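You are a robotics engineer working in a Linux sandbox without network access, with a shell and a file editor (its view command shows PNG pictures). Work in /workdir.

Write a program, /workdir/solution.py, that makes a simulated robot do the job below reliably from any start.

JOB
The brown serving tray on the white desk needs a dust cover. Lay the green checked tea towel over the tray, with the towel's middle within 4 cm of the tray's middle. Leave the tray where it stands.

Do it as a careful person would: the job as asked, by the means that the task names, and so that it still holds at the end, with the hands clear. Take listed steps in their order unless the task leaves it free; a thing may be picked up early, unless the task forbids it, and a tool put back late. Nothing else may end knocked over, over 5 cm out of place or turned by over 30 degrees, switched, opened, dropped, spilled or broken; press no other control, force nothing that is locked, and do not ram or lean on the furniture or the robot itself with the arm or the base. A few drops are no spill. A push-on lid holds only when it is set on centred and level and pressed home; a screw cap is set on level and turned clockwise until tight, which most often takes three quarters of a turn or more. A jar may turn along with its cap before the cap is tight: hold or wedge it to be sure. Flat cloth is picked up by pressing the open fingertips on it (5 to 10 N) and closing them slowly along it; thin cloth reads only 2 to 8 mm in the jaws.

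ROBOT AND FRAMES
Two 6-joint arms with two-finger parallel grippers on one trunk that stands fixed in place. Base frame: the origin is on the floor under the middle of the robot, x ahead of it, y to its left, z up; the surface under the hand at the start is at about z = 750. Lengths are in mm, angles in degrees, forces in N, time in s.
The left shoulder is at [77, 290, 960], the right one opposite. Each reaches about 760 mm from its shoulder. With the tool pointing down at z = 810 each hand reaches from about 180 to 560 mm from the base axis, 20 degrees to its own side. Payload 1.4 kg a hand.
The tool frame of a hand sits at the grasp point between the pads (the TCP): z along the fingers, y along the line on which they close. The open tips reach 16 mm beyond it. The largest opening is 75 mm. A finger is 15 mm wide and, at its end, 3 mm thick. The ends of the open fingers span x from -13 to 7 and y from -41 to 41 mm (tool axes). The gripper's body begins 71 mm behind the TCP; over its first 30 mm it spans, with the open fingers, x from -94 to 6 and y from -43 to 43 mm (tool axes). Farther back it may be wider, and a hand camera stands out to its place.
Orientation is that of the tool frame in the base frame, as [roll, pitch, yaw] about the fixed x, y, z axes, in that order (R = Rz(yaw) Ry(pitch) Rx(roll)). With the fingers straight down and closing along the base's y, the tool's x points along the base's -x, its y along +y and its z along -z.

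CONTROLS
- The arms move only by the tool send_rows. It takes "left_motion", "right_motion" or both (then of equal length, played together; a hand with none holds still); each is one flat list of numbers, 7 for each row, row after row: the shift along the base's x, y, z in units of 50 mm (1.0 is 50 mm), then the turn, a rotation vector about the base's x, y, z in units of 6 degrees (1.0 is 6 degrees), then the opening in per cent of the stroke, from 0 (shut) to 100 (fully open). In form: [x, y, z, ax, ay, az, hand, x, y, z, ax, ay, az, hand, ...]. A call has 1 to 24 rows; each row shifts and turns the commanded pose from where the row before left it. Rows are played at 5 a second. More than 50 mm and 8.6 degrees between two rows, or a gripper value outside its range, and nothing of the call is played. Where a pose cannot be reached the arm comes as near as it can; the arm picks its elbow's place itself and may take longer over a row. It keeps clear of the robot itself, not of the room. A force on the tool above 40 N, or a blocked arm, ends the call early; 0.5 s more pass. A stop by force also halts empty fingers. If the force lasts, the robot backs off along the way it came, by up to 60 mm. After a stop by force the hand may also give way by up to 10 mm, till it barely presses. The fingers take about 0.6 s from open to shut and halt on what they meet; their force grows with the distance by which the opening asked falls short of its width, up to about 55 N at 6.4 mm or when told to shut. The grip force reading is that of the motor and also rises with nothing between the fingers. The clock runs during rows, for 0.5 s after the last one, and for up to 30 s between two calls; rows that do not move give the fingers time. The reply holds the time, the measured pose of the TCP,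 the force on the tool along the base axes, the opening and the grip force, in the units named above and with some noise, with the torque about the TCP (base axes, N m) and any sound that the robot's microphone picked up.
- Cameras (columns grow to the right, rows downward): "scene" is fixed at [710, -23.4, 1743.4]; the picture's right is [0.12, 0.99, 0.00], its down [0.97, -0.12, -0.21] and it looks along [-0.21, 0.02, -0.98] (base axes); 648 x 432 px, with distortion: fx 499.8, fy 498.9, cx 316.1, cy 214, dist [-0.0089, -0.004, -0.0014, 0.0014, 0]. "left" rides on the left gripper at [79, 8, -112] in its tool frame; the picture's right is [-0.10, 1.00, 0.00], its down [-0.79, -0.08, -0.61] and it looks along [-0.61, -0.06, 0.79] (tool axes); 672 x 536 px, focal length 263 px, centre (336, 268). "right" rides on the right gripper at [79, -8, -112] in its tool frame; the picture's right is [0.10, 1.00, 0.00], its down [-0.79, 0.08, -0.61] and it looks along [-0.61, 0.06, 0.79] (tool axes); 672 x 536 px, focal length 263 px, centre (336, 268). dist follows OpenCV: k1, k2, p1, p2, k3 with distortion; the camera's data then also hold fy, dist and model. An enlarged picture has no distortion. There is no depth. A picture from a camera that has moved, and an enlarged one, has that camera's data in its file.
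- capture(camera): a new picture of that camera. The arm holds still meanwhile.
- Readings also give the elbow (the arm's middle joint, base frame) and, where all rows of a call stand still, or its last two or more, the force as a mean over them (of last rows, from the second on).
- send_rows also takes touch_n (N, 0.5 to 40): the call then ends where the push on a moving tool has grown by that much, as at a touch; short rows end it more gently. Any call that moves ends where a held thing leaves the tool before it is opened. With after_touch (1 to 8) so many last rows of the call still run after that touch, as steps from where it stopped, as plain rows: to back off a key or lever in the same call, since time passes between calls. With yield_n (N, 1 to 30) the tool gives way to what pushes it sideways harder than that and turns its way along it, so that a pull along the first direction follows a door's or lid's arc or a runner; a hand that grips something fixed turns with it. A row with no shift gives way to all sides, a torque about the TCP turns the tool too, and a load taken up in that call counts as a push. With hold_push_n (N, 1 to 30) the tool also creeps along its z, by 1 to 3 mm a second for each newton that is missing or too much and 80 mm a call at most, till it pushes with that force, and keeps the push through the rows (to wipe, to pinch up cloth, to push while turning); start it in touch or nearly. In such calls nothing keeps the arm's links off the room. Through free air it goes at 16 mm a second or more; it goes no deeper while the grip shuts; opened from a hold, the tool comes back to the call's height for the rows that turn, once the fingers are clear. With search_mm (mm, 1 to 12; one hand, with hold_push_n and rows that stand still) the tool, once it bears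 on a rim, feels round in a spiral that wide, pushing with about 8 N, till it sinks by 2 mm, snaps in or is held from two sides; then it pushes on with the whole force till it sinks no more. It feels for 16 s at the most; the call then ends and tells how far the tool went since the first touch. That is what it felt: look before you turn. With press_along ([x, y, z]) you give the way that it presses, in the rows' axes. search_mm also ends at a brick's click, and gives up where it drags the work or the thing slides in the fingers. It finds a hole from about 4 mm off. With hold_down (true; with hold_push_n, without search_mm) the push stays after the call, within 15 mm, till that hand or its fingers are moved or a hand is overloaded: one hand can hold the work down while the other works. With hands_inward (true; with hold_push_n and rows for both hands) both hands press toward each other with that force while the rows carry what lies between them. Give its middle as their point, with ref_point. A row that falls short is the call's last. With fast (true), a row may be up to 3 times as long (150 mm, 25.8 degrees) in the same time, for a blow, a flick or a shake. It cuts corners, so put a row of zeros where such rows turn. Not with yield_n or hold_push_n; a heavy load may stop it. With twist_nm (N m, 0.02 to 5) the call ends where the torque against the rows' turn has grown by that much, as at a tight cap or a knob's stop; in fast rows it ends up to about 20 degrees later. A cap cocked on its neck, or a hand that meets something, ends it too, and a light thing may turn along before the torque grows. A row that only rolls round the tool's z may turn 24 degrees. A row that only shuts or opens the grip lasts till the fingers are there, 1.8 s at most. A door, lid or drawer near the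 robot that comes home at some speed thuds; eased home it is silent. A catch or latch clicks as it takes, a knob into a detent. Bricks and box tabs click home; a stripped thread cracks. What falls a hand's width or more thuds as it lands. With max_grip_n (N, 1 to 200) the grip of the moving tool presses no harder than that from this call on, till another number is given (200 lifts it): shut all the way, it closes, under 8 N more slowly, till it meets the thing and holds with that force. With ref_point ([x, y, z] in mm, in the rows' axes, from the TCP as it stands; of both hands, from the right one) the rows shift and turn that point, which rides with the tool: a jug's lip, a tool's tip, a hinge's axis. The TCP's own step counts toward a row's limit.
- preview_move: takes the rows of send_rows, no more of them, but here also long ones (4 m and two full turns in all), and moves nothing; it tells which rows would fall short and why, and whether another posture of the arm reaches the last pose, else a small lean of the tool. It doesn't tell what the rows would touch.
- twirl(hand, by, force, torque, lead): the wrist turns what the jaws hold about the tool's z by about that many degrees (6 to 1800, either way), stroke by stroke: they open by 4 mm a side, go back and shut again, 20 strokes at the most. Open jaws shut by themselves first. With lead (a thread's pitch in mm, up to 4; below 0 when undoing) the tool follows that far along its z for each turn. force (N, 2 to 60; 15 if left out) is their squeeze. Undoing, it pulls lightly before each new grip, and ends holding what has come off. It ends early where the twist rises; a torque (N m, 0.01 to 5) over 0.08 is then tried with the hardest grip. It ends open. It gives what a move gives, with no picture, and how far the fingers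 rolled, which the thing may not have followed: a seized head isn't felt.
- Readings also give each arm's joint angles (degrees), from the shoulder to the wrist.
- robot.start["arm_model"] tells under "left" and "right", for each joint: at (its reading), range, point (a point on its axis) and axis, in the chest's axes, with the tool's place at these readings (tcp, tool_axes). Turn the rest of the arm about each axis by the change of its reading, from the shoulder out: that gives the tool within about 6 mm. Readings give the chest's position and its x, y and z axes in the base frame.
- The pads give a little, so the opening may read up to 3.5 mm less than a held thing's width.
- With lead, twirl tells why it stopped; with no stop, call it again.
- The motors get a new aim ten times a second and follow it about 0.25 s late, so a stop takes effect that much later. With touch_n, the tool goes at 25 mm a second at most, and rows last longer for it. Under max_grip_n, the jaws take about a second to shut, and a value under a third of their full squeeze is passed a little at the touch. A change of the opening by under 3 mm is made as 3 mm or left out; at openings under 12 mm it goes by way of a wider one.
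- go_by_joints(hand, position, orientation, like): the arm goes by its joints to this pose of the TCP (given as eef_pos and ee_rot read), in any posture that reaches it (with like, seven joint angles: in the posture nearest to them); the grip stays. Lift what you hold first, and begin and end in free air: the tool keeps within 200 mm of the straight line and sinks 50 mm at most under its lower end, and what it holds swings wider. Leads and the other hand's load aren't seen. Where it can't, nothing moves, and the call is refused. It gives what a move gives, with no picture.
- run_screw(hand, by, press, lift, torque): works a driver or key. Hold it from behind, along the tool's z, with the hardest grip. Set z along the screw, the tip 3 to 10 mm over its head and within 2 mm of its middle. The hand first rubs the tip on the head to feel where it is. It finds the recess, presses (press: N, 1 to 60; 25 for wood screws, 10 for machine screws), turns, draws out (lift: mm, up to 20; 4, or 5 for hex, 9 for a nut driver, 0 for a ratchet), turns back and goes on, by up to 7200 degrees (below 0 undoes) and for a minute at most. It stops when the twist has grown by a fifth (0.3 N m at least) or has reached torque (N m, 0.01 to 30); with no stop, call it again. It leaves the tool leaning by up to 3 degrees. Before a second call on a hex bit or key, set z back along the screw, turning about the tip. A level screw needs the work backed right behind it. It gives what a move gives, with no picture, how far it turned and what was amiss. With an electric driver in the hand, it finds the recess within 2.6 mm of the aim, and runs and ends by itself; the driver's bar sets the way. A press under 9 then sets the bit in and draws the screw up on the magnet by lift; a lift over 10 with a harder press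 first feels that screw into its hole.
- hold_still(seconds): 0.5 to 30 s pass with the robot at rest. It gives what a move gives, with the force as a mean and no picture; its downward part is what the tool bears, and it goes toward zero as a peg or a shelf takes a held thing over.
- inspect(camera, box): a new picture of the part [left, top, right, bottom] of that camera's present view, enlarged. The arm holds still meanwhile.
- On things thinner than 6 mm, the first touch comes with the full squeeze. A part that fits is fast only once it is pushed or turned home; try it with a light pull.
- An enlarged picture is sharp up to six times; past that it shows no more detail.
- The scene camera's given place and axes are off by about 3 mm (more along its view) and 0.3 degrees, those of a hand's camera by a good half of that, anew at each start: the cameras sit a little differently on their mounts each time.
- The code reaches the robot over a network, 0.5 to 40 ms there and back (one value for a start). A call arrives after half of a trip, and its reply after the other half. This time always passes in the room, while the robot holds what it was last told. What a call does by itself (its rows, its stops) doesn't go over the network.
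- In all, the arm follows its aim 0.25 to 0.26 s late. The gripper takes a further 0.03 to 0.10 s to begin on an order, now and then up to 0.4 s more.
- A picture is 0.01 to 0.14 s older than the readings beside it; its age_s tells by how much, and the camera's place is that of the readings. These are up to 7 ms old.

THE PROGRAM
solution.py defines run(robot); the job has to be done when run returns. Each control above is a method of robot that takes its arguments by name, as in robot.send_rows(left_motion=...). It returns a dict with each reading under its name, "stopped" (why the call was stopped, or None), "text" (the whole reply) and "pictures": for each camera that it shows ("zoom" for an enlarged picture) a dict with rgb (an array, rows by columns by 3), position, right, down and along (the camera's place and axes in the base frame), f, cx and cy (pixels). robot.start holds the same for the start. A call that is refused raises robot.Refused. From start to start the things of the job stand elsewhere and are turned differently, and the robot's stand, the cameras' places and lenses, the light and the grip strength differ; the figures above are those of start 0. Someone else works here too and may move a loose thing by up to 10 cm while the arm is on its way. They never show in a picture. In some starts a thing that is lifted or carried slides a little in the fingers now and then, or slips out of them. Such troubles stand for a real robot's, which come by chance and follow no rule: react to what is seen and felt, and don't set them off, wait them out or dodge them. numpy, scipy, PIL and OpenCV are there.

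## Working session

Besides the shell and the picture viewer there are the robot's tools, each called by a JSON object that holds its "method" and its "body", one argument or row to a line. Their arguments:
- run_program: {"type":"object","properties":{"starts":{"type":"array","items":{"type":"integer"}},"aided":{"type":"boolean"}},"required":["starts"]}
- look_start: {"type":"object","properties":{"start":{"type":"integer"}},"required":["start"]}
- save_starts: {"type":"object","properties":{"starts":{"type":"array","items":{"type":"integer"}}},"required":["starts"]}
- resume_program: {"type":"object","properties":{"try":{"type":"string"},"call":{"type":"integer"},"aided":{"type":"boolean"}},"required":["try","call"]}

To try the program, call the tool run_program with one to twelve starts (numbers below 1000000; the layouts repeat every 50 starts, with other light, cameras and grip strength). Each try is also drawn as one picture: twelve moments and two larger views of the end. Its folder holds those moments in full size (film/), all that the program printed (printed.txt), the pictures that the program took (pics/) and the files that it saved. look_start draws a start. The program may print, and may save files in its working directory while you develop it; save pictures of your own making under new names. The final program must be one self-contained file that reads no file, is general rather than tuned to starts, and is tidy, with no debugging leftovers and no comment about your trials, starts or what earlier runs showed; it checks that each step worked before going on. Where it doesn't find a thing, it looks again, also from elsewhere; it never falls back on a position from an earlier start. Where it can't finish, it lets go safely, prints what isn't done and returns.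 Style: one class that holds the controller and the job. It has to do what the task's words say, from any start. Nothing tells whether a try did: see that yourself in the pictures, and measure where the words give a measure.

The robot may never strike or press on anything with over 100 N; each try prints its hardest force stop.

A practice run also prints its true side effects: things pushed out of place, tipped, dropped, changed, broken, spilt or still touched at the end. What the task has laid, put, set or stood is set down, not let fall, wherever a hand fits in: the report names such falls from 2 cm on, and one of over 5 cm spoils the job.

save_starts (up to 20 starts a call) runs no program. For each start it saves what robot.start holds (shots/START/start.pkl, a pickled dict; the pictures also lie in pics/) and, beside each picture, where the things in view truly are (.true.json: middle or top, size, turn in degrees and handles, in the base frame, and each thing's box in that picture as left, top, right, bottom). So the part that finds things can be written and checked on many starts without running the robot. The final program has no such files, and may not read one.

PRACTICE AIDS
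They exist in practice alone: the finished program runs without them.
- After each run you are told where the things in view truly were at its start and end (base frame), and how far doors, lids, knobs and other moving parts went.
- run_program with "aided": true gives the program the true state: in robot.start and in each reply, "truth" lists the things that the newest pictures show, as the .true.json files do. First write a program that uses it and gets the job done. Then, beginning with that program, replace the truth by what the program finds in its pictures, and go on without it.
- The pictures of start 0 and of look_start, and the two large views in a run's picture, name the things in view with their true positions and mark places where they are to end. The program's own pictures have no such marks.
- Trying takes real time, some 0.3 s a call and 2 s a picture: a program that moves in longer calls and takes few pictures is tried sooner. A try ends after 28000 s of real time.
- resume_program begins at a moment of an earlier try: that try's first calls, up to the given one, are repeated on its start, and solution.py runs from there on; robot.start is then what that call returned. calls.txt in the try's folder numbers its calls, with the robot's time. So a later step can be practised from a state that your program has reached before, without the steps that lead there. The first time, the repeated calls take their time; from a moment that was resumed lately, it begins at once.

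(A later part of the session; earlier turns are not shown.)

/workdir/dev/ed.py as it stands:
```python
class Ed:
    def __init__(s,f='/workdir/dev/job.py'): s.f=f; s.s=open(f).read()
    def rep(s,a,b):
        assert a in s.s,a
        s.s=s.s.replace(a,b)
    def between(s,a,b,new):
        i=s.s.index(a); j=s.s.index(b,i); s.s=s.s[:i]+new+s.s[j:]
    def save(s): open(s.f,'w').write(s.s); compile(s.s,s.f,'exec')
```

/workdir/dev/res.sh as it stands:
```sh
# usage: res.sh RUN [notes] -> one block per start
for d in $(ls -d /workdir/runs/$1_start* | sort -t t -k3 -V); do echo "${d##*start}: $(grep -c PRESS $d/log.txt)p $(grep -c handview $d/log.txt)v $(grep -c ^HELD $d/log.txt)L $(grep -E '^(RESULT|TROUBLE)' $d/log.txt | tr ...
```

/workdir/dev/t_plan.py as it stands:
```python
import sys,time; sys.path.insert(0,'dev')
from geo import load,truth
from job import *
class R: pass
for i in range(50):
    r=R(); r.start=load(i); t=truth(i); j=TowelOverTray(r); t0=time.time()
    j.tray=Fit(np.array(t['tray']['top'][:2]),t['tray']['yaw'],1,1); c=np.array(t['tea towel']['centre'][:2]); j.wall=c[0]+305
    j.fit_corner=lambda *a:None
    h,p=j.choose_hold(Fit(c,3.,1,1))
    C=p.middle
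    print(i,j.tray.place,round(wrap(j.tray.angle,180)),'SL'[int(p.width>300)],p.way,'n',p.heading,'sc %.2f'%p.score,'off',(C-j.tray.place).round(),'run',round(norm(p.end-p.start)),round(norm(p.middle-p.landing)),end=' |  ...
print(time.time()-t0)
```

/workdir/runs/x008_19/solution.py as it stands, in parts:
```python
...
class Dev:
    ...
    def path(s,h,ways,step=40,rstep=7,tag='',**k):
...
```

{"method": "run_program", "body": {
  "starts": [207,209,212,214,217,227,232,234,236,238,245,248]
}}

```text
start 207: the program ran to its end; ended at 162 s after 85 calls; force stops 0; side effects: none; picture: runs/028_start207/film.png
truly, at the start (base frame, mm): tea towel middle [600.0, 171.0, 751.0], its own corners [[387.0, 307.0, 752.0], [400.0, 12.0, 751.0], [816.0, 35.0, 754.0], [798.0, 331.0, 752.0]], 99% lying open; tray top [766.0, -185.0, 754.0], turned -81.0 degrees; serving tray middle [766.0, -185.0, 761.0], turned -81.0 degrees
truly, at the end (base frame, mm): tea towel middle [727.0, -194.0, 763.0], its own corners [[687.0, -319.0, 751.0], [790.0, -372.0, 776.0], [870.0, -13.0, 751.0], [577.0, -2.0, 754.0]], 76% lying open; tray top [766.0, -185.0, 754.0], turned -81.0 degrees; sponge middle [577.0, -550.0, 766.0]
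The towel's middle is 30 mm from the tray's and 95% of the tray is covered.

start 209: the program ran to its end; ended at 130 s after 68 calls; force stops 0; side effects: none; picture: runs/028_start209/film.png
truly, at the start (base frame, mm): tea towel middle [600.0, 221.0, 751.0], its own corners [[387.0, 357.0, 752.0], [400.0, 62.0, 751.0], [816.0, 85.0, 754.0], [798.0, 381.0, 752.0]], 99% lying open; tray top [502.0, -156.0, 754.0], turned 56.0 degrees; serving tray middle [502.0, -156.0, 761.0], turned 56.0 degrees
truly, at the end (base frame, mm): tea towel middle [514.0, -151.0, 762.0], its own corners [[301.0, -276.0, 753.0], [562.0, -375.0, 758.0], [730.0, -55.0, 756.0], [481.0, 91.0, 751.0]], 84% lying open; tray top [502.0, -156.0, 754.0], turned 56.0 degrees; sponge middle [414.0, -500.0, 766.0]
The towel's middle is 11 mm from the tray's and 100% of the tray is covered.

start 212: the program ran to its end; ended at 110 s after 62 calls; force stops 0; side effects: none; picture: runs/028_start212/film.png
truly, at the start (base frame, mm): tea towel middle [600.0, 271.0, 751.0], its own corners [[387.0, 407.0, 752.0], [400.0, 112.0, 751.0], [816.0, 135.0, 754.0], [798.0, 431.0, 752.0]], 99% lying open; tray top [673.0, -188.0, 754.0], turned -135.0 degrees; serving tray middle [673.0, -188.0, 761.0], turned -135.0 degrees
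truly, at the end (base frame, mm): tea towel middle [677.0, -167.0, 760.0], its own corners [[589.0, -390.0, 752.0], [847.0, -322.0, 770.0], [782.0, 50.0, 762.0], [499.0, -3.0, 752.0]], 86% lying open; tray top [673.0, -188.0, 754.0], turned -135.0 degrees; sponge middle [606.0, -450.0, 766.0]
The towel's middle is 25 mm from the tray's and 97% of the tray is covered.

start 214: the program ran to its end; ended at 102 s after 54 calls; force stops 0; side effects: none; picture: runs/028_start214/film.png
truly, at the start (base frame, mm): tea towel middle [600.0, 221.0, 751.0], its own corners [[387.0, 357.0, 752.0], [400.0, 62.0, 751.0], [816.0, 85.0, 754.0], [798.0, 381.0, 752.0]], 99% lying open; tray top [630.0, -271.0, 754.0], turned 99.0 degrees; serving tray middle [630.0, -271.0, 761.0], turned 99.0 degrees
truly, at the end (base frame, mm): tea towel middle [645.0, -264.0, 762.0], its own corners [[610.0, -504.0, 754.0], [838.0, -397.0, 751.0], [705.0, -38.0, 756.0], [436.0, -135.0, 751.0]], 84% lying open; tray top [630.0, -271.0, 754.0], turned 99.0 degrees; sponge middle [500.0, -543.0, 766.0]
The towel's middle is 14 mm from the tray's and 100% of the tray is covered.

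start 217: the program ran to its end; ended at 126 s after 77 calls; force stops 0; side effects: none; picture: runs/028_start217/film.png
truly, at the start (base frame, mm): tea towel middle [600.0, 221.0, 751.0], its own corners [[387.0, 357.0, 752.0], [400.0, 62.0, 751.0], [816.0, 85.0, 754.0], [798.0, 381.0, 752.0]], 99% lying open; tray top [473.0, -154.0, 754.0], turned -26.0 degrees; serving tray middle [473.0, -154.0, 761.0], turned -26.0 degrees
truly, at the end (base frame, mm): tea towel middle [477.0, -154.0, 761.0], its own corners [[515.0, -320.0, 751.0], [702.0, -216.0, 751.0], [476.0, 65.0, 751.0], [301.0, -107.0, 685.0]], 78% lying open; tray top [473.0, -154.0, 754.0], turned -26.0 degrees; sponge middle [441.0, -500.0, 766.0]; serving tray middle [473.0, -154.0, 761.0], turned -26.0 degrees
The towel's middle is 1 mm from the tray's and 100% of the tray is covered.

start 227: the program ran to its end; ended at 143 s after 83 calls; force stops 0; side effects: none; picture: runs/028_start227/film.png
truly, at the start (base frame, mm): tea towel middle [600.0, 271.0, 751.0], its own corners [[387.0, 407.0, 752.0], [400.0, 112.0, 751.0], [816.0, 135.0, 754.0], [798.0, 431.0, 752.0]], 99% lying open; tray top [550.0, -217.0, 754.0], turned -34.0 degrees; serving tray middle [550.0, -217.0, 761.0], turned -34.0 degrees; sponge middle [557.0, -450.0, 766.0]
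truly, at the end (base frame, mm): tea towel middle [551.0, -230.0, 764.0], its own corners [[561.0, -435.0, 785.0], [776.0, -314.0, 751.0], [543.0, -7.0, 751.0], [315.0, -173.0, 751.0]], 79% lying open; tray top [550.0, -217.0, 754.0], turned -34.0 degrees; sponge middle [557.0, -450.0, 766.0]
The towel's middle is 4 mm from the tray's and 100% of the tray is covered.

start 232: the program ran to its end; ended at 131 s after 67 calls; force stops 0; side effects: none; picture: runs/028_start232/film.png
truly, at the start (base frame, mm): tea towel middle [600.0, 171.0, 751.0], its own corners [[387.0, 307.0, 752.0], [400.0, 12.0, 751.0], [816.0, 35.0, 754.0], [798.0, 331.0, 752.0]], 99% lying open; tray top [527.0, -449.0, 754.0], turned -169.0 degrees; serving tray middle [527.0, -449.0, 761.0], turned -169.0 degrees
truly, at the end (base frame, mm): tea towel middle [543.0, -444.0, 760.0], its own corners [[471.0, -656.0, 756.0], [653.0, -617.0, 751.0], [647.0, -231.0, 756.0], [359.0, -284.0, 751.0]], 82% lying open; tray top [527.0, -449.0, 754.0], turned -169.0 degrees; serving tray middle [527.0, -449.0, 761.0], turned -169.0 degrees
The towel's middle is 19 mm from the tray's and 95% of the tray is covered.

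start 234: the program ran to its end; ended at 133 s after 73 calls; force stops 0; side effects: none; picture: runs/028_start234/film.png
truly, at the start (base frame, mm): tea towel middle [600.0, 271.0, 751.0], its own corners [[387.0, 407.0, 752.0], [400.0, 112.0, 751.0], [816.0, 135.0, 754.0], [798.0, 431.0, 752.0]], 99% lying open; tray top [482.0, -251.0, 754.0], turned 160.0 degrees; serving tray middle [482.0, -251.0, 761.0], turned 160.0 degrees
truly, at the end (base frame, mm): tea towel middle [476.0, -257.0, 762.0], its own corners [[469.0, -441.0, 751.0], [653.0, -378.0, 751.0], [548.0, -48.0, 751.0], [293.0, -128.0, 711.0]], 79% lying open; tray top [482.0, -251.0, 754.0], turned 160.0 degrees; sponge middle [500.0, -584.0, 766.0]; serving tray middle [482.0, -251.0, 761.0], turned 160.0 degrees
The towel's middle is 14 mm from the tray's and 97% of the tray is covered.

start 236: the program ran to its end; ended at 115 s after 65 calls; force stops 0; side effects: none; picture: runs/028_start236/film.png
truly, at the start (base frame, mm): tea towel middle [600.0, 271.0, 751.0], its own corners [[387.0, 407.0, 752.0], [400.0, 112.0, 751.0], [816.0, 135.0, 754.0], [798.0, 431.0, 752.0]], 99% lying open; tray top [561.0, -315.0, 754.0], turned 175.0 degrees; serving tray middle [561.0, -315.0, 761.0], turned 175.0 degrees; sponge middle [500.0, -494.0, 766.0]
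truly, at the end (base frame, mm): tea towel middle [560.0, -328.0, 765.0], its own corners [[526.0, -562.0, 773.0], [735.0, -457.0, 751.0], [619.0, -154.0, 752.0], [352.0, -205.0, 751.0]], 77% lying open; tray top [561.0, -315.0, 754.0], turned 175.0 degrees; sponge middle [500.0, -494.0, 766.0]; serving tray middle [561.0, -315.0, 761.0], turned 175.0 degrees
The towel's middle is 11 mm from the tray's and 89% of the tray is covered.

start 238: the program ran to its end; ended at 125 s after 71 calls; force stops 0; side effects: none; picture: runs/028_start238/film.png
truly, at the start (base frame, mm): tea towel middle [600.0, 221.0, 751.0], its own corners [[387.0, 357.0, 752.0], [400.0, 62.0, 751.0], [816.0, 85.0, 754.0], [798.0, 381.0, 752.0]], 99% lying open; tray top [434.0, -116.0, 754.0], turned -82.0 degrees; serving tray middle [434.0, -116.0, 761.0], turned -82.0 degrees; sponge middle [359.0, -500.0, 766.0]
truly, at the end (base frame, mm): tea towel middle [456.0, -95.0, 762.0], its own corners [[362.0, -320.0, 752.0], [608.0, -268.0, 751.0], [576.0, 98.0, 751.0], [299.0, 48.0, 728.0]], 80% lying open; tray top [433.0, -116.0, 754.0], turned -82.0 degrees; sponge middle [359.0, -500.0, 766.0]; serving tray middle [433.0, -116.0, 761.0], turned -82.0 degrees
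The towel's middle is 19 mm from the tray's and 100% of the tray is covered.

start 245: the program ran to its end; ended at 145 s after 84 calls; force stops 0; side effects: none; picture: runs/028_start245/film.png
truly, at the start (base frame, mm): tea towel middle [600.0, 221.0, 751.0], its own corners [[387.0, 357.0, 752.0], [400.0, 62.0, 751.0], [816.0, 85.0, 754.0], [798.0, 381.0, 752.0]], 99% lying open; tray top [591.0, -275.0, 754.0], turned 158.0 degrees; serving tray middle [591.0, -275.0, 761.0], turned 158.0 degrees; sponge middle [392.0, -500.0, 766.0]
truly, at the end (base frame, mm): tea towel middle [586.0, -279.0, 762.0], its own corners [[575.0, -523.0, 757.0], [789.0, -368.0, 751.0], [636.0, -62.0, 753.0], [365.0, -173.0, 752.0]], 85% lying open; tray top [591.0, -275.0, 754.0], turned 158.0 degrees; sponge middle [392.0, -500.0, 766.0]
The towel's middle is 12 mm from the tray's and 96% of the tray is covered.

start 248: the program ran to its end; ended at 110 s after 57 calls; force stops 0; side effects: none; picture: runs/028_start248/film.png
truly, at the start (base frame, mm): tea towel middle [600.0, 171.0, 751.0], its own corners [[387.0, 307.0, 752.0], [400.0, 12.0, 751.0], [816.0, 35.0, 754.0], [798.0, 331.0, 752.0]], 99% lying open; tray top [707.0, -243.0, 754.0], turned 108.0 degrees; serving tray middle [707.0, -243.0, 761.0], turned 108.0 degrees; sponge middle [537.0, -550.0, 766.0]
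truly, at the end (base frame, mm): tea towel middle [701.0, -239.0, 763.0], its own corners [[613.0, -464.0, 752.0], [817.0, -412.0, 751.0], [822.0, -30.0, 752.0], [530.0, -57.0, 752.0]], 84% lying open; tray top [707.0, -243.0, 754.0], turned 108.0 degrees; sponge middle [537.0, -550.0, 766.0]
The towel's middle is 16 mm from the tray's and 100% of the tray is covered.
```

```bash
cd /workdir && H=1 bash dev/res.sh 028 2; python3 dev/fin.py 028 4
```

```text
207: 3p 5v 3L seen [-27.  12.] cov 0.95 spr 0.75 aim [-48.3   1.8] L1 n-5 run335 tow150;
HELD seen [-115.  109.] cov 0.41 spr 0.83 aim [-100.9  109.2] L1 n-5 run335 tow125
HELD seen [-116.  122.] cov 0.40 spr 0.84 aim [-119.9  120.9] L1 n-5 run335 tow135
HELD seen [-126.  128.] cov 0.35 spr 0.84 aim [-124.   131.3] L1 n-5 run335 tow150
209: 3p 5v 2L seen [10.  5.] cov 1.00 spr 0.83 aim [0. 0.] L1 n-25 run335 tow0;
HELD seen [-28.   1.] cov 0.99 spr 0.84 aim [0. 0.] L1 n-25 run335 tow0
HELD seen [10. -2.] cov 1.00 spr 0.84 aim [0. 0.] L1 n-25 run335 tow0
212: 3p 6v 1L seen [ 1. 25.] cov 0.97 spr 0.85 aim [-3.5 19.7] L1 n10 run335 tow0;
HELD seen [ 0. 15.] cov 0.94 spr 0.85 aim [-3.5 19.7] L1 n10 run335 tow0
214: 3p 4v 1L seen [11.  9.] cov 1.00 spr 0.81 aim [0. 0.] L1 n20 run258 tow0;
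HELD seen [1. 8.] cov 1.00 spr 0.78 aim [0. 0.] L1 n20 run258 tow0
217: 4p 9v 1L seen [-1. -1.] cov 1.00 spr 0.82 aim [0. 0.] L1 n40 run300 tow0;
HELD seen [-3.  1.] cov 1.00 spr 0.84 aim [0. 0.] L1 n40 run300 tow0
227: 4p 9v 1L seen [ 4. -1.] cov 1.00 spr 0.76 aim [0. 0.] L1 n35 run241 tow0;
HELD seen [-9. -1.] cov 0.98 spr 0.72 aim [0. 0.] L1 n35 run241 tow0
232: 3p 5v 1L seen [10. 16.] cov 0.95 spr 0.83 aim [0.7 0.7] L1 n10 run270 tow36;
HELD seen [-23.  34.] cov 0.90 spr 0.80 aim [-24.9  26.1] L1 n10 run270 tow36
  NOTE left: row 1 (row 1: the arm can't take that pose from this posture; short by 0.0 mm and 4.0 degrees) [1.4, 26.3, 0.0, 124.7
234: 4p 8v 1L seen [-13.   3.] cov 0.97 spr 0.81 aim [0. 0.] L1 n20 run335 tow0;
HELD seen [-5.  9.] cov 0.95 spr 0.76 aim [0. 0.] L1 n20 run335 tow0
236: 3p 5v 2L seen [ -5. -10.] cov 0.89 spr 0.76 aim [0. 0.] L1 n25 run241 tow0;
HELD seen [ 5. 15.] cov 0.92 spr 0.75 aim [0. 0.] L1 n25 run241 tow0
HELD seen [-14.  -9.] cov 0.88 spr 0.75 aim [0. 0.] L1 n25 run241 tow0
238: 3p 6v 2L seen [15. 13.] cov 1.00 spr 0.82 aim [0. 0.] L1 n10 run315 tow0;
HELD seen [-16.  -5.] cov 1.00 spr 0.84 aim [0. 0.] L1 n10 run300 tow0
HELD seen [-4. -2.] cov 1.00 spr 0.84 aim [0. 0.] L1 n10 run315 tow0
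245: 5p 9v 1L seen [-11.  -4.] cov 0.96 spr 0.83 aim [0. 0.] L1 n30 run300 tow0;
HELD seen [-14.  -8.] cov 0.94 spr 0.83 aim [0. 0.] L1 n30 run300 tow0
248: 3p 3v 1L seen [-9. 14.] cov 1.00 spr 0.83 aim [-16.2   9.7] L1 n5 run335 tow60;
HELD seen [-54.  46.] cov 0.85 spr 0.83 aim [-55.   55.4] L1 n5 run335 tow60
```

View /workdir/pics/m.png

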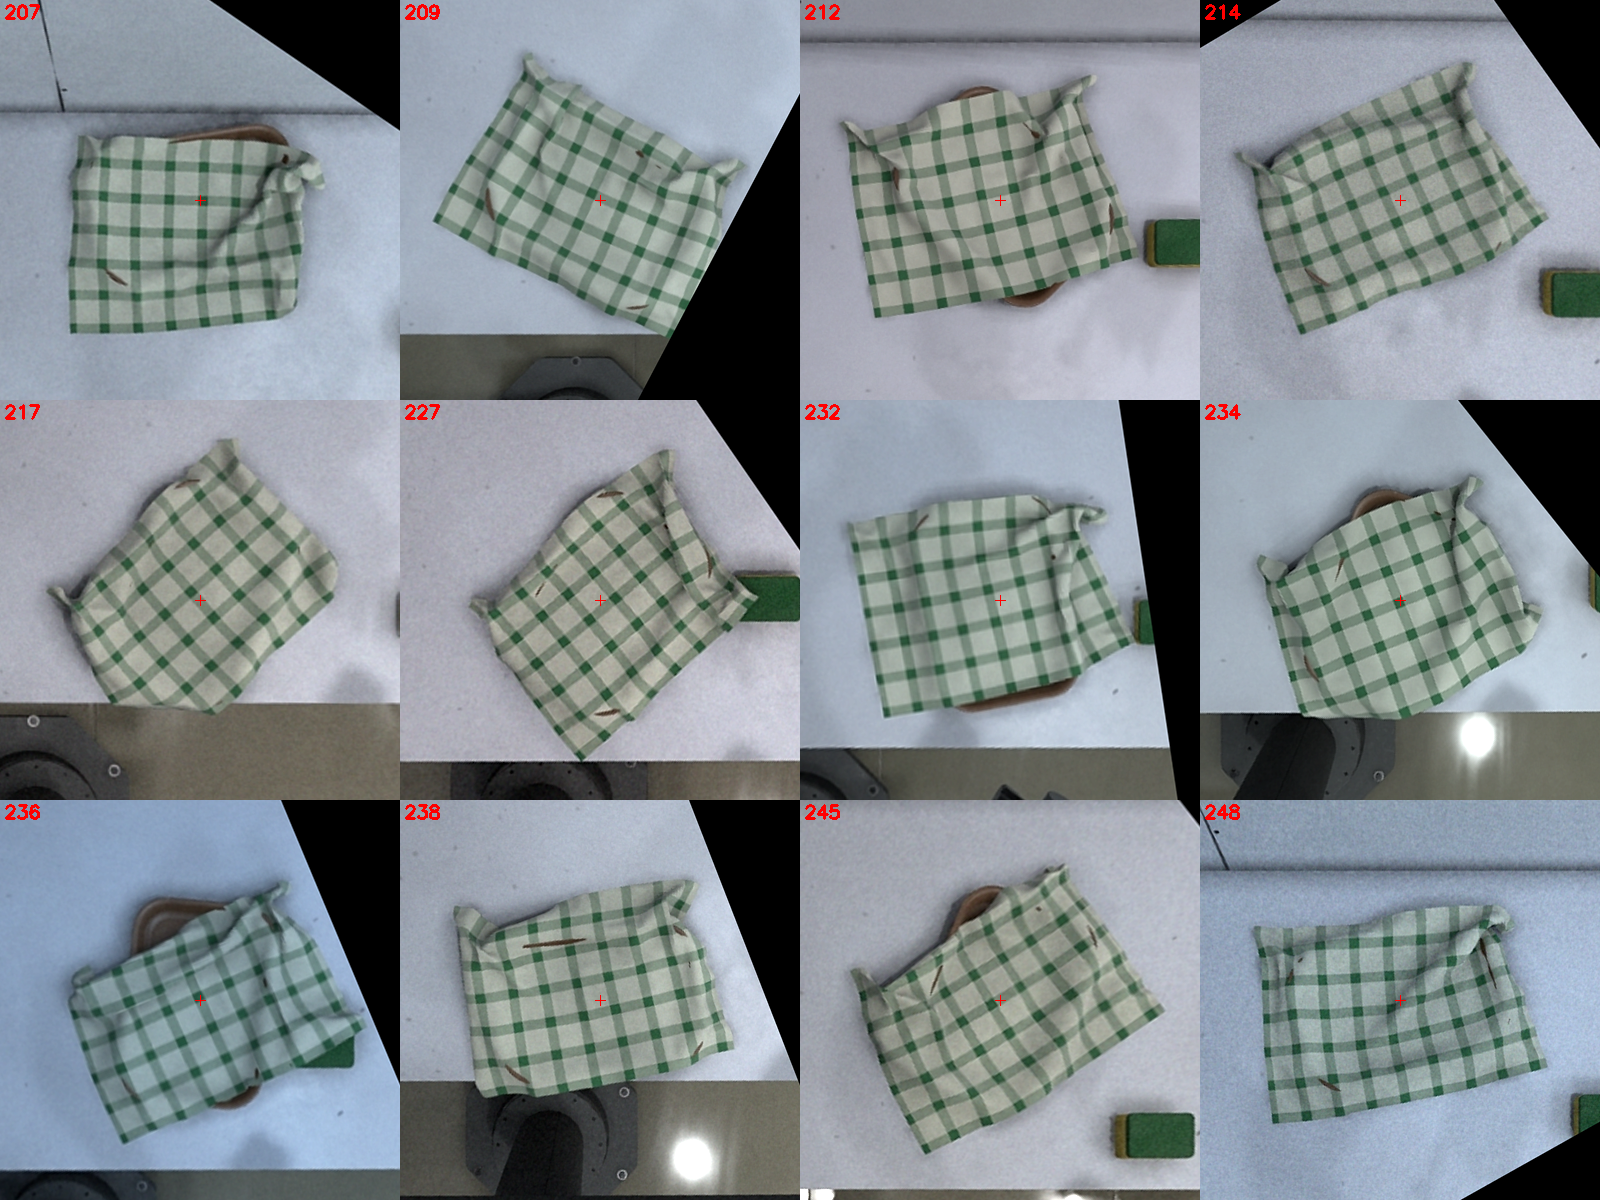

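```bash
cd /workdir && cp dev/job.py dev/job_v5.py && cat > dev/p2.py <<'E'
import sys; sys.path.insert(0,'dev')
from ed import Ed
e=Ed()
e.rep("PINCH_OPENING = 70","PINCH_OPENING = 50")
e.rep("np.arange(0, 151, 5)[:, None] * diagonal","np.arange(0, 231, 5)[:, None] * diagonal")
e.rep("np.mgrid[-150:51:5, -40:151:10]","np.mgrid[-160:51:5, -40:211:10]")
e.rep("self.holding.get(hand, 45)","self.holding.get(hand, 38)")
e.save()
E
python3 dev/p2.py; cat dev/job.py dev/dbg.py > solution.py; python3 dev/t_plan.py
```

```text
0 [ 655. -194.] 33 L 1 n 10 sc 0.93 off [0. 0.] run 335 0 | 1 [ 434. -147.] -41 L 1 n 40 sc 0.98 off [0. 0.] run 260 0
2 [ 542. -125.] -49 L 1 n 35 sc 1.00 off [0. 0.] run 335 0 | 3 [ 653. -265.] 21 L 1 n 20 sc 0.92 off [0. 0.] run 335 0
4 [ 404. -186.] 74 L 1 n 0 sc 0.98 off [0. 0.] run 275 0 | 5 [ 407. -136.] 42 S -1 n 30 sc 0.99 off [0. 0.] run 455 0
6 [ 663. -342.] -48 L 1 n 15 sc 0.89 off [-13.   4.] run 335 40 | 7 [ 766. -185.] -81 L 1 n -10 sc 0.63 off [-33.   5.] run 335 185
8 [ 538. -172.] 67 L 1 n -15 sc 1.00 off [0. 0.] run 335 0 | 9 [ 502. -156.] 56 L 1 n -25 sc 0.99 off [0. 0.] run 335 0
10 [ 497. -380.] 13 L 1 n 5 sc 0.92 off [0. 0.] run 335 0 | 11 [ 415. -185.] -16 S -1 n 0 sc 0.98 off [0. 0.] run 385 0
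12 [ 673. -188.] 45 L 1 n 10 sc 0.92 off [-5. -1.] run 335 0 | 13 [ 439. -135.] 21 S -1 n 15 sc 1.00 off [0. 0.] run 445 0
14 [ 630. -271.] -81 L 1 n 15 sc 1.00 off [0. 0.] run 335 0 | 15 [396. -68.] 88 L 1 n 5 sc 0.99 off [0. 0.] run 280 0
16 [ 375. -230.] -11 S -1 n 5 sc 0.98 off [5. 0.] run 415 0 | 17 [ 473. -154.] -26 S -1 n 5 sc 0.94 off [0. 0.] run 370 0
18 [ 531. -376.] 39 L 1 n 10 sc 0.93 off [0. 0.] run 335 0 | 19 [ 693. -185.] -17 L 1 n 10 sc 0.88 off [-17.   7.] run 335 0
20 [ 445. -400.] -5 L 1 n -5 sc 0.92 off [0. 0.] run 330 0 | 21 [ 556. -239.] -58 L 1 n 25 sc 1.00 off [0. 0.] run 335 0
22 [ 522. -255.] -78 L 1 n 10 sc 1.01 off [0. 0.] run 335 0 | 23 [ 714. -136.] 61 L 1 n -5 sc 0.89 off [1. 1.] run 335 97
24 [ 617. -470.] 88 L 1 n 10 sc 0.90 off [-1.  2.] run 335 120 | 25 [477. -95.] 16 S -1 n 10 sc 0.99 off [0. 0.] run 405 0
26 [ 457. -195.] -64 L 1 n 15 sc 1.00 off [0. 0.] run 315 0 | 27 [ 550. -217.] -34 L 1 n 35 sc 0.98 off [0. 0.] run 310 0
28 [ 404. -258.] -68 L 1 n 10 sc 0.99 off [0. 0.] run 275 0 | 29 [ 536. -218.] -76 L 1 n 10 sc 1.01 off [0. 0.] run 335 0
30 [ 491. -260.] 88 L 1 n 5 sc 1.00 off [0. 0.] run 335 0 | 31 [ 536. -150.] -40 L 1 n 40 sc 0.99 off [0. 0.] run 335 0
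32 [ 527. -449.] 11 L 1 n 10 sc 0.86 off [1. 1.] run 280 36 | 33 [ 503. -244.] 85 L 1 n 5 sc 1.00 off [0. 0.] run 335 0
34 [ 482. -251.] -20 L 1 n 25 sc 0.93 off [0. 0.] run 315 0 | 35 [ 435. -228.] 47 S -1 n 15 sc 0.95 off [0. 0.] run 415 0
36 [ 561. -315.] -5 L 1 n 10 sc 0.93 off [0. 0.] run 335 0 | 37 [ 689. -138.] -71 L 1 n 10 sc 0.98 off [-10.  -2.] run 335 0
38 [ 434. -116.] -82 L 1 n 10 sc 1.00 off [0. 0.] run 305 0 | 39 [ 498. -202.] -3 S -1 n 20 sc 0.96 off [0. 0.] run 385 0
40 [ 596. -178.] -32 L 1 n 30 sc 0.97 off [0. 0.] run 335 0 | 41 [ 608. -194.] 39 L 1 n -5 sc 0.94 off [0. 0.] run 335 0
42 [ 477. -237.] 20 S -1 n 15 sc 0.97 off [0. 0.] run 355 0 | 43 [644. -94.] 66 L 1 n -5 sc 0.99 off [0. 0.] run 335 0
44 [ 395. -211.] -47 L 1 n 15 sc 0.96 off [0. 0.] run 250 0 | 45 [ 591. -275.] -22 L 1 n 30 sc 0.94 off [0. 0.] run 310 0
46 [ 570. -227.] -7 L 1 n 30 sc 0.93 off [0. 0.] run 335 0 | 47 [ 503. -224.] 75 L 1 n -5 sc 1.00 off [0. 0.] run 335 0
48 [ 707. -243.] -72 L 1 n 0 sc 0.89 off [-7. -2.] run 335 100 | 49 [ 374. -196.] 40 S -1 n 10 sc 0.95 off [5. 1.] run 455 0
1.0552308559417725
```

{"method": "run_program", "body": {
  "starts": [207,209,212,214,217,227,232,234,236,238,245,257],
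  "aided": true
}}

```text
start 207: the program ran to its end; ended at 162 s after 79 calls; force stops 0; side effects: none; picture: runs/029_start207/film.png
truly, at the start (base frame, mm): tea towel middle [600.0, 171.0, 751.0], its own corners [[387.0, 307.0, 752.0], [400.0, 12.0, 751.0], [816.0, 35.0, 754.0], [798.0, 331.0, 752.0]], 99% lying open; tray top [766.0, -185.0, 754.0], turned -81.0 degrees; serving tray middle [766.0, -185.0, 761.0], turned -81.0 degrees
truly, at the end (base frame, mm): tea towel middle [733.0, -196.0, 761.0], its own corners [[576.0, -380.0, 751.0], [828.0, -393.0, 751.0], [904.0, -38.0, 762.0], [630.0, 32.0, 753.0]], 86% lying open; tray top [766.0, -185.0, 754.0], turned -81.0 degrees; sponge middle [577.0, -550.0, 766.0]
The towel's middle is 30 mm from the tray's and 96% of the tray is covered.

start 209: the program ran to its end; ended at 142 s after 72 calls; force stops 0; side effects: none; picture: runs/029_start209/film.png
truly, at the start (base frame, mm): tea towel middle [600.0, 221.0, 751.0], its own corners [[387.0, 357.0, 752.0], [400.0, 62.0, 751.0], [816.0, 85.0, 754.0], [798.0, 381.0, 752.0]], 99% lying open; tray top [502.0, -156.0, 754.0], turned 56.0 degrees; serving tray middle [502.0, -156.0, 761.0], turned 56.0 degrees
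truly, at the end (base frame, mm): tea towel middle [510.0, -156.0, 761.0], its own corners [[293.0, -276.0, 743.0], [535.0, -390.0, 751.0], [726.0, -39.0, 760.0], [484.0, 87.0, 752.0]], 87% lying open; tray top [502.0, -156.0, 754.0], turned 56.0 degrees; sponge middle [414.0, -500.0, 766.0]
The towel's middle is 7 mm from the tray's and 100% of the tray is covered.

start 212: the program ran to its end; ended at 120 s after 62 calls; force stops 0; side effects: none; picture: runs/029_start212/film.png
truly, at the start (base frame, mm): tea towel middle [600.0, 271.0, 751.0], its own corners [[387.0, 407.0, 752.0], [400.0, 112.0, 751.0], [816.0, 135.0, 754.0], [798.0, 431.0, 752.0]], 99% lying open; tray top [673.0, -188.0, 754.0], turned -135.0 degrees; serving tray middle [673.0, -188.0, 761.0], turned -135.0 degrees
truly, at the end (base frame, mm): tea towel middle [675.0, -174.0, 760.0], its own corners [[630.0, -357.0, 752.0], [835.0, -338.0, 751.0], [785.0, 43.0, 760.0], [503.0, -4.0, 752.0]], 85% lying open; tray top [673.0, -188.0, 754.0], turned -135.0 degrees; sponge middle [606.0, -450.0, 766.0]
The towel's middle is 23 mm from the tray's and 97% of the tray is covered.

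start 214: the program ran to its end; ended at 77 s after 42 calls; force stops 0; side effects: towel is still touched; picture: runs/029_start214/film.png
truly, at the start (base frame, mm): tea towel middle [600.0, 221.0, 751.0], its own corners [[387.0, 357.0, 752.0], [400.0, 62.0, 751.0], [816.0, 85.0, 754.0], [798.0, 381.0, 752.0]], 99% lying open; tray top [630.0, -271.0, 754.0], turned 99.0 degrees; serving tray middle [630.0, -271.0, 761.0], turned 99.0 degrees
truly, at the end (base frame, mm): tea towel middle [466.0, -308.0, 928.0], its own corners [[565.0, -461.0, 787.0], [533.0, -490.0, 1063.0], [451.0, -147.0, 1040.0], [428.0, -135.0, 801.0]], 17% lying open; tray top [630.0, -271.0, 754.0], turned 99.0 degrees; sponge middle [500.0, -543.0, 766.0]; serving tray middle [630.0, -271.0, 761.0], turned 99.0 degrees

start 217: the program ran to its end; ended at 102 s after 52 calls; force stops 0; side effects: none; picture: runs/029_start217/film.png
truly, at the start (base frame, mm): tea towel middle [600.0, 221.0, 751.0], its own corners [[387.0, 357.0, 752.0], [400.0, 62.0, 751.0], [816.0, 85.0, 754.0], [798.0, 381.0, 752.0]], 99% lying open; tray top [473.0, -154.0, 754.0], turned -26.0 degrees; serving tray middle [473.0, -154.0, 761.0], turned -26.0 degrees
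truly, at the end (base frame, mm): tea towel middle [474.0, -147.0, 758.0], its own corners [[300.0, -4.0, 711.0], [301.0, -273.0, 703.0], [667.0, -302.0, 755.0], [676.0, -7.0, 751.0]], 87% lying open; tray top [473.0, -154.0, 754.0], turned -26.0 degrees; sponge middle [441.0, -500.0, 766.0]; serving tray middle [473.0, -154.0, 761.0], turned -26.0 degrees
The towel's middle is 9 mm from the tray's and 100% of the tray is covered.

start 227: the program ran to its end; ended at 176 s after 98 calls; force stops 0; side effects: none; picture: runs/029_start227/film.png
truly, at the start (base frame, mm): tea towel middle [600.0, 271.0, 751.0], its own corners [[387.0, 407.0, 752.0], [400.0, 112.0, 751.0], [816.0, 135.0, 754.0], [798.0, 431.0, 752.0]], 99% lying open; tray top [550.0, -217.0, 754.0], turned -34.0 degrees; serving tray middle [550.0, -217.0, 761.0], turned -34.0 degrees; sponge middle [557.0, -450.0, 766.0]
truly, at the end (base frame, mm): tea towel middle [548.0, -236.0, 761.0], its own corners [[587.0, -451.0, 785.0], [772.0, -273.0, 776.0], [523.0, -5.0, 753.0], [305.0, -187.0, 752.0]], 85% lying open; tray top [550.0, -217.0, 754.0], turned -34.0 degrees; sponge middle [557.0, -450.0, 766.0]
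The towel's middle is 15 mm from the tray's and 100% of the tray is covered.

start 232: the program ran to its end; ended at 144 s after 65 calls; force stops 0; side effects: none; picture: runs/029_start232/film.png
truly, at the start (base frame, mm): tea towel middle [600.0, 171.0, 751.0], its own corners [[387.0, 307.0, 752.0], [400.0, 12.0, 751.0], [816.0, 35.0, 754.0], [798.0, 331.0, 752.0]], 99% lying open; tray top [527.0, -449.0, 754.0], turned -169.0 degrees; serving tray middle [527.0, -449.0, 761.0], turned -169.0 degrees
truly, at the end (base frame, mm): tea towel middle [544.0, -457.0, 761.0], its own corners [[528.0, -589.0, 757.0], [724.0, -604.0, 778.0], [636.0, -233.0, 756.0], [350.0, -309.0, 752.0]], 85% lying open; tray top [527.0, -449.0, 754.0], turned -169.0 degrees; serving tray middle [527.0, -449.0, 761.0], turned -169.0 degrees
The towel's middle is 15 mm from the tray's and 97% of the tray is covered.

start 234: the program ran to its end; ended at 148 s after 70 calls; force stops 0; side effects: none; picture: runs/029_start234/film.png
truly, at the start (base frame, mm): tea towel middle [600.0, 271.0, 751.0], its own corners [[387.0, 407.0, 752.0], [400.0, 112.0, 751.0], [816.0, 135.0, 754.0], [798.0, 431.0, 752.0]], 99% lying open; tray top [482.0, -251.0, 754.0], turned 160.0 degrees; serving tray middle [482.0, -251.0, 761.0], turned 160.0 degrees
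truly, at the end (base frame, mm): tea towel middle [477.0, -246.0, 760.0], its own corners [[442.0, -488.0, 751.0], [686.0, -356.0, 766.0], [534.0, -17.0, 757.0], [293.0, -126.0, 703.0]], 89% lying open; tray top [482.0, -251.0, 754.0], turned 160.0 degrees; sponge middle [500.0, -584.0, 766.0]; serving tray middle [482.0, -251.0, 761.0], turned 160.0 degrees
The towel's middle is 10 mm from the tray's and 98% of the tray is covered.

start 236: the program ran to its end; ended at 139 s after 82 calls; force stops 0; side effects: none; picture: runs/029_start236/film.png
truly, at the start (base frame, mm): tea towel middle [600.0, 271.0, 751.0], its own corners [[387.0, 407.0, 752.0], [400.0, 112.0, 751.0], [816.0, 135.0, 754.0], [798.0, 431.0, 752.0]], 99% lying open; tray top [561.0, -315.0, 754.0], turned 175.0 degrees; serving tray middle [561.0, -315.0, 761.0], turned 175.0 degrees; sponge middle [500.0, -494.0, 766.0]
truly, at the end (base frame, mm): tea towel middle [552.0, -336.0, 763.0], its own corners [[574.0, -502.0, 751.0], [755.0, -456.0, 751.0], [596.0, -109.0, 756.0], [339.0, -216.0, 751.0]], 81% lying open; tray top [561.0, -315.0, 754.0], turned 175.0 degrees; sponge middle [500.0, -494.0, 766.0]; serving tray middle [561.0, -315.0, 761.0], turned 175.0 degrees
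The towel's middle is 7 mm from the tray's and 95% of the tray is covered.

start 238: the program ran to its end; ended at 139 s after 69 calls; force stops 0; side effects: none; picture: runs/029_start238/film.png
truly, at the start (base frame, mm): tea towel middle [600.0, 221.0, 751.0], its own corners [[387.0, 357.0, 752.0], [400.0, 62.0, 751.0], [816.0, 85.0, 754.0], [798.0, 381.0, 752.0]], 99% lying open; tray top [434.0, -116.0, 754.0], turned -82.0 degrees; serving tray middle [434.0, -116.0, 761.0], turned -82.0 degrees; sponge middle [359.0, -500.0, 766.0]
truly, at the end (base frame, mm): tea towel middle [427.0, -106.0, 759.0], its own corners [[319.0, -329.0, 751.0], [581.0, -278.0, 751.0], [551.0, 101.0, 757.0], [305.0, 74.0, 698.0]], 79% lying open; tray top [438.0, -116.0, 754.0], turned -84.0 degrees; sponge middle [359.0, -500.0, 766.0]
The towel's middle is 20 mm from the tray's and 99% of the tray is covered.

start 245: the program ran to its end; ended at 172 s after 86 calls; force stops 0; side effects: none; picture: runs/029_start245/film.png
truly, at the start (base frame, mm): tea towel middle [600.0, 221.0, 751.0], its own corners [[387.0, 357.0, 752.0], [400.0, 62.0, 751.0], [816.0, 85.0, 754.0], [798.0, 381.0, 752.0]], 99% lying open; tray top [591.0, -275.0, 754.0], turned 158.0 degrees; serving tray middle [591.0, -275.0, 761.0], turned 158.0 degrees; sponge middle [392.0, -500.0, 766.0]
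truly, at the end (base frame, mm): tea towel middle [586.0, -294.0, 760.0], its own corners [[586.0, -535.0, 751.0], [789.0, -399.0, 757.0], [612.0, -56.0, 756.0], [360.0, -194.0, 752.0]], 88% lying open; tray top [591.0, -275.0, 754.0], turned 158.0 degrees; sponge middle [392.0, -500.0, 766.0]
The towel's middle is 15 mm from the tray's and 97% of the tray is covered.

start 257: the program ran to its end; ended at 138 s after 71 calls; force stops 0; side effects: none; picture: runs/029_start257/film.png
truly, at the start (base frame, mm): tea towel middle [600.0, 171.0, 751.0], its own corners [[387.0, 307.0, 752.0], [400.0, 12.0, 751.0], [816.0, 35.0, 754.0], [798.0, 332.0, 752.0]], 99% lying open; tray top [766.0, -185.0, 754.0], turned -81.0 degrees; serving tray middle [766.0, -185.0, 761.0], turned -81.0 degrees; sponge middle [577.0, -550.0, 766.0]
truly, at the end (base frame, mm): tea towel middle [738.0, -204.0, 762.0], its own corners [[595.0, -392.0, 751.0], [828.0, -397.0, 763.0], [906.0, -54.0, 761.0], [634.0, 23.0, 751.0]], 83% lying open; tray top [766.0, -185.0, 754.0], turned -81.0 degrees; sponge middle [577.0, -550.0, 766.0]
The towel's middle is 27 mm from the tray's and 97% of the tray is covered.
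```

```bash
cd /workdir && bash dev/res.sh 029 2; tail -22 runs/029_start214/log.txt | cut -c1-170; python3 dev/fin.py 029 4
```

```text
207: 3p 6v 2L seen [-30.  -2.] cov 0.96 spr 0.84 true [-33. -11.] |35| open 0.86 al/ac 7,-16 L1 n-10 run335 tow185;
209: 3p 6v 2L seen [ 7. -2.] cov 1.00 spr 0.84 true [8. 0.] |8| open 0.87 al/ac 7,3 L1 n-25 run335 tow0;
212: 3p 6v 1L seen [ 3. 23.] cov 0.97 spr 0.85 true [ 2. 14.] |14| open 0.85 al/ac 4,-7 L1 n10 run335 tow0;
214: 3p 4v 0L TROUBLE the towel slipped out of the fingers;
217: 2p 4v 2L seen [6. 6.] cov 1.00 spr 0.91 true [1. 7.] |7| open 0.87 al/ac -1,7 S-1 n0 run375 tow0;
227: 5p 12v 1L seen [  1. -15.] cov 1.00 spr 0.83 true [ -2. -19.] |19| open 0.85 al/ac -14,-13 L1 n40 run241 tow0;
232: 3p 5v 1L seen [15.  3.] cov 0.97 spr 0.86 true [17. -8.] |19| open 0.85 al/ac 19,-22 L1 n15 run245 tow0;
  NOTE right: row 1 (row 1: the arm can't take that pose from this posture; short by 0.0 mm and 5.0 degrees) [0.4, 19.5, 0.0, 123.
234: 3p 5v 2L seen [-10.   3.] cov 0.98 spr 0.90 true [-5.  5.] |7| open 0.89 al/ac -2,7 L1 n25 run335 tow0;
236: 4p 8v 2L seen [-4. -6.] cov 0.95 spr 0.80 true [ -9. -21.] |23| open 0.81 al/ac -17,-15 L1 n25 run241 tow0;
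238: 3p 5v 2L seen [-18.   8.] cov 0.99 spr 0.86 true [-11.  10.] |15| open 0.79 al/ac -10,11 L1 n5 run330 tow0;
245: 5p 9v 1L seen [-12.  -8.] cov 0.97 spr 0.87 true [ -5. -19.] |20| open 0.88 al/ac -14,-14 L1 n30 run315 tow0;
257: 3p 4v 2L seen [-26.  -8.] cov 0.97 spr 0.82 true [-28. -19.] |34| open 0.83 al/ac 11,-19 L1 n-10 run335 tow190;
corner [605.  75.] 514 guess [580.  69.] 474 off 8
 touch t=50.1 l [578.  93. 833.] err=[0. 5. 8.] F=[-9.  4. -0.] w=37.1 gf=0.2 tilt=22 J7=-3
 touch t=51.5 l [577.  86. 779.] err=[ 0. -2. -1.] F=[-14.   6.   1.] w=37.1 gf=0.0 tilt=20 J7=-4
 touch t=52.6 l [577.  88. 768.] err=[ 6. -4.  6.] F=[ 8. -3.  3.] w=37.1 gf=0.1 tilt=21 J7=-4
   towel [414, 139, 759] [[356, 212, 767], [327, -57, 821], [609, 66, 754], [518, 351, 752]] open 0.6
  handview left [607.5  65. ] 510 guess [605.  75.] 514 miss [ 2.8 -6.7] z 753
 rise t=54.0 l [568.  92. 801.] err=[ -9.   4. -22.] F=[-1.  0. -2.] w=37.1 gf=0.0 tilt=19 J7=-4
 touch t=55.0 l [582.  83. 791.] err=[ 4.  1. 10.] F=[ 8. -3. -0.] w=37.1 gf=0.1 tilt=23 J7=-4
 touch t=56.3 l [578.  83. 769.] err=[ 5. -2.  6.] F=[ 9. -2.  2.] w=37.2 gf=0.1 tilt=23 J7=-4
   towel [414, 139, 759] [[356, 212, 767], [327, -57, 821], [609, 66, 755], [518, 350, 752]] open 0.6
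  handview left [607.5  62.5] 510 guess [607.5  65. ] 510 miss [ 1.2 -4.1] z 753
PRESS t=59.5 l [584.  80. 767.]  F=[2. 0. 7.] w=13.4 gf=0.0 tilt=27 J7=-4
SHUT t=66.8 l [587.  78. 767.]  F=[-3.  1.  6.] w=2.1 gf=58.1 tilt=28 J7=-4
 rise t=68.1 l [557.  90. 773.] err=[-29.  12. -49.] F=[-3.  2. -2.] w=2.1 gf=57.7 tilt=21 J7=-4
 hang t=72.3 l [ 445.  171. 1066.] err=[ 5. -5. 12.] F=[ 3. -2.  2.] w=2.1 gf=58.0 tilt=40 J7=46
 hang t=72.3 r [ 438. -151. 1055.] err=[-2. -1.  1.] F=[-0.  0.  1.] w=1.0 gf=57.6 tilt=40 J7=-74
   towel [442, 17, 924] [[505, -133, 789], [448, -176, 1057], [477, 185, 1063], [465, 180, 806]] open 0.22
traystill [ 625.  -262.5] -81.0 True
plan 0.985 1 418.0 n 20 [ 473. -312.] [ 715. -223.] run 258 tow 0 off [0. 0.] clutter (array([ 470., -580.]), array([ 520., -490.]))
 carry t=76.7 l [ 417. -153. 1059.] err=[0. 5. 5.] F=[-7.  8. -6.] w=2.1 gf=57.2 tilt=41 J7=76
 carry t=76.7 r [ 532. -462. 1058.] err=[3. 3. 4.] F=[-6.  2. -3.] w=0.9 gf=57.6 tilt=41 J7=-75
TROUBLE the towel slipped out of the fingers
```

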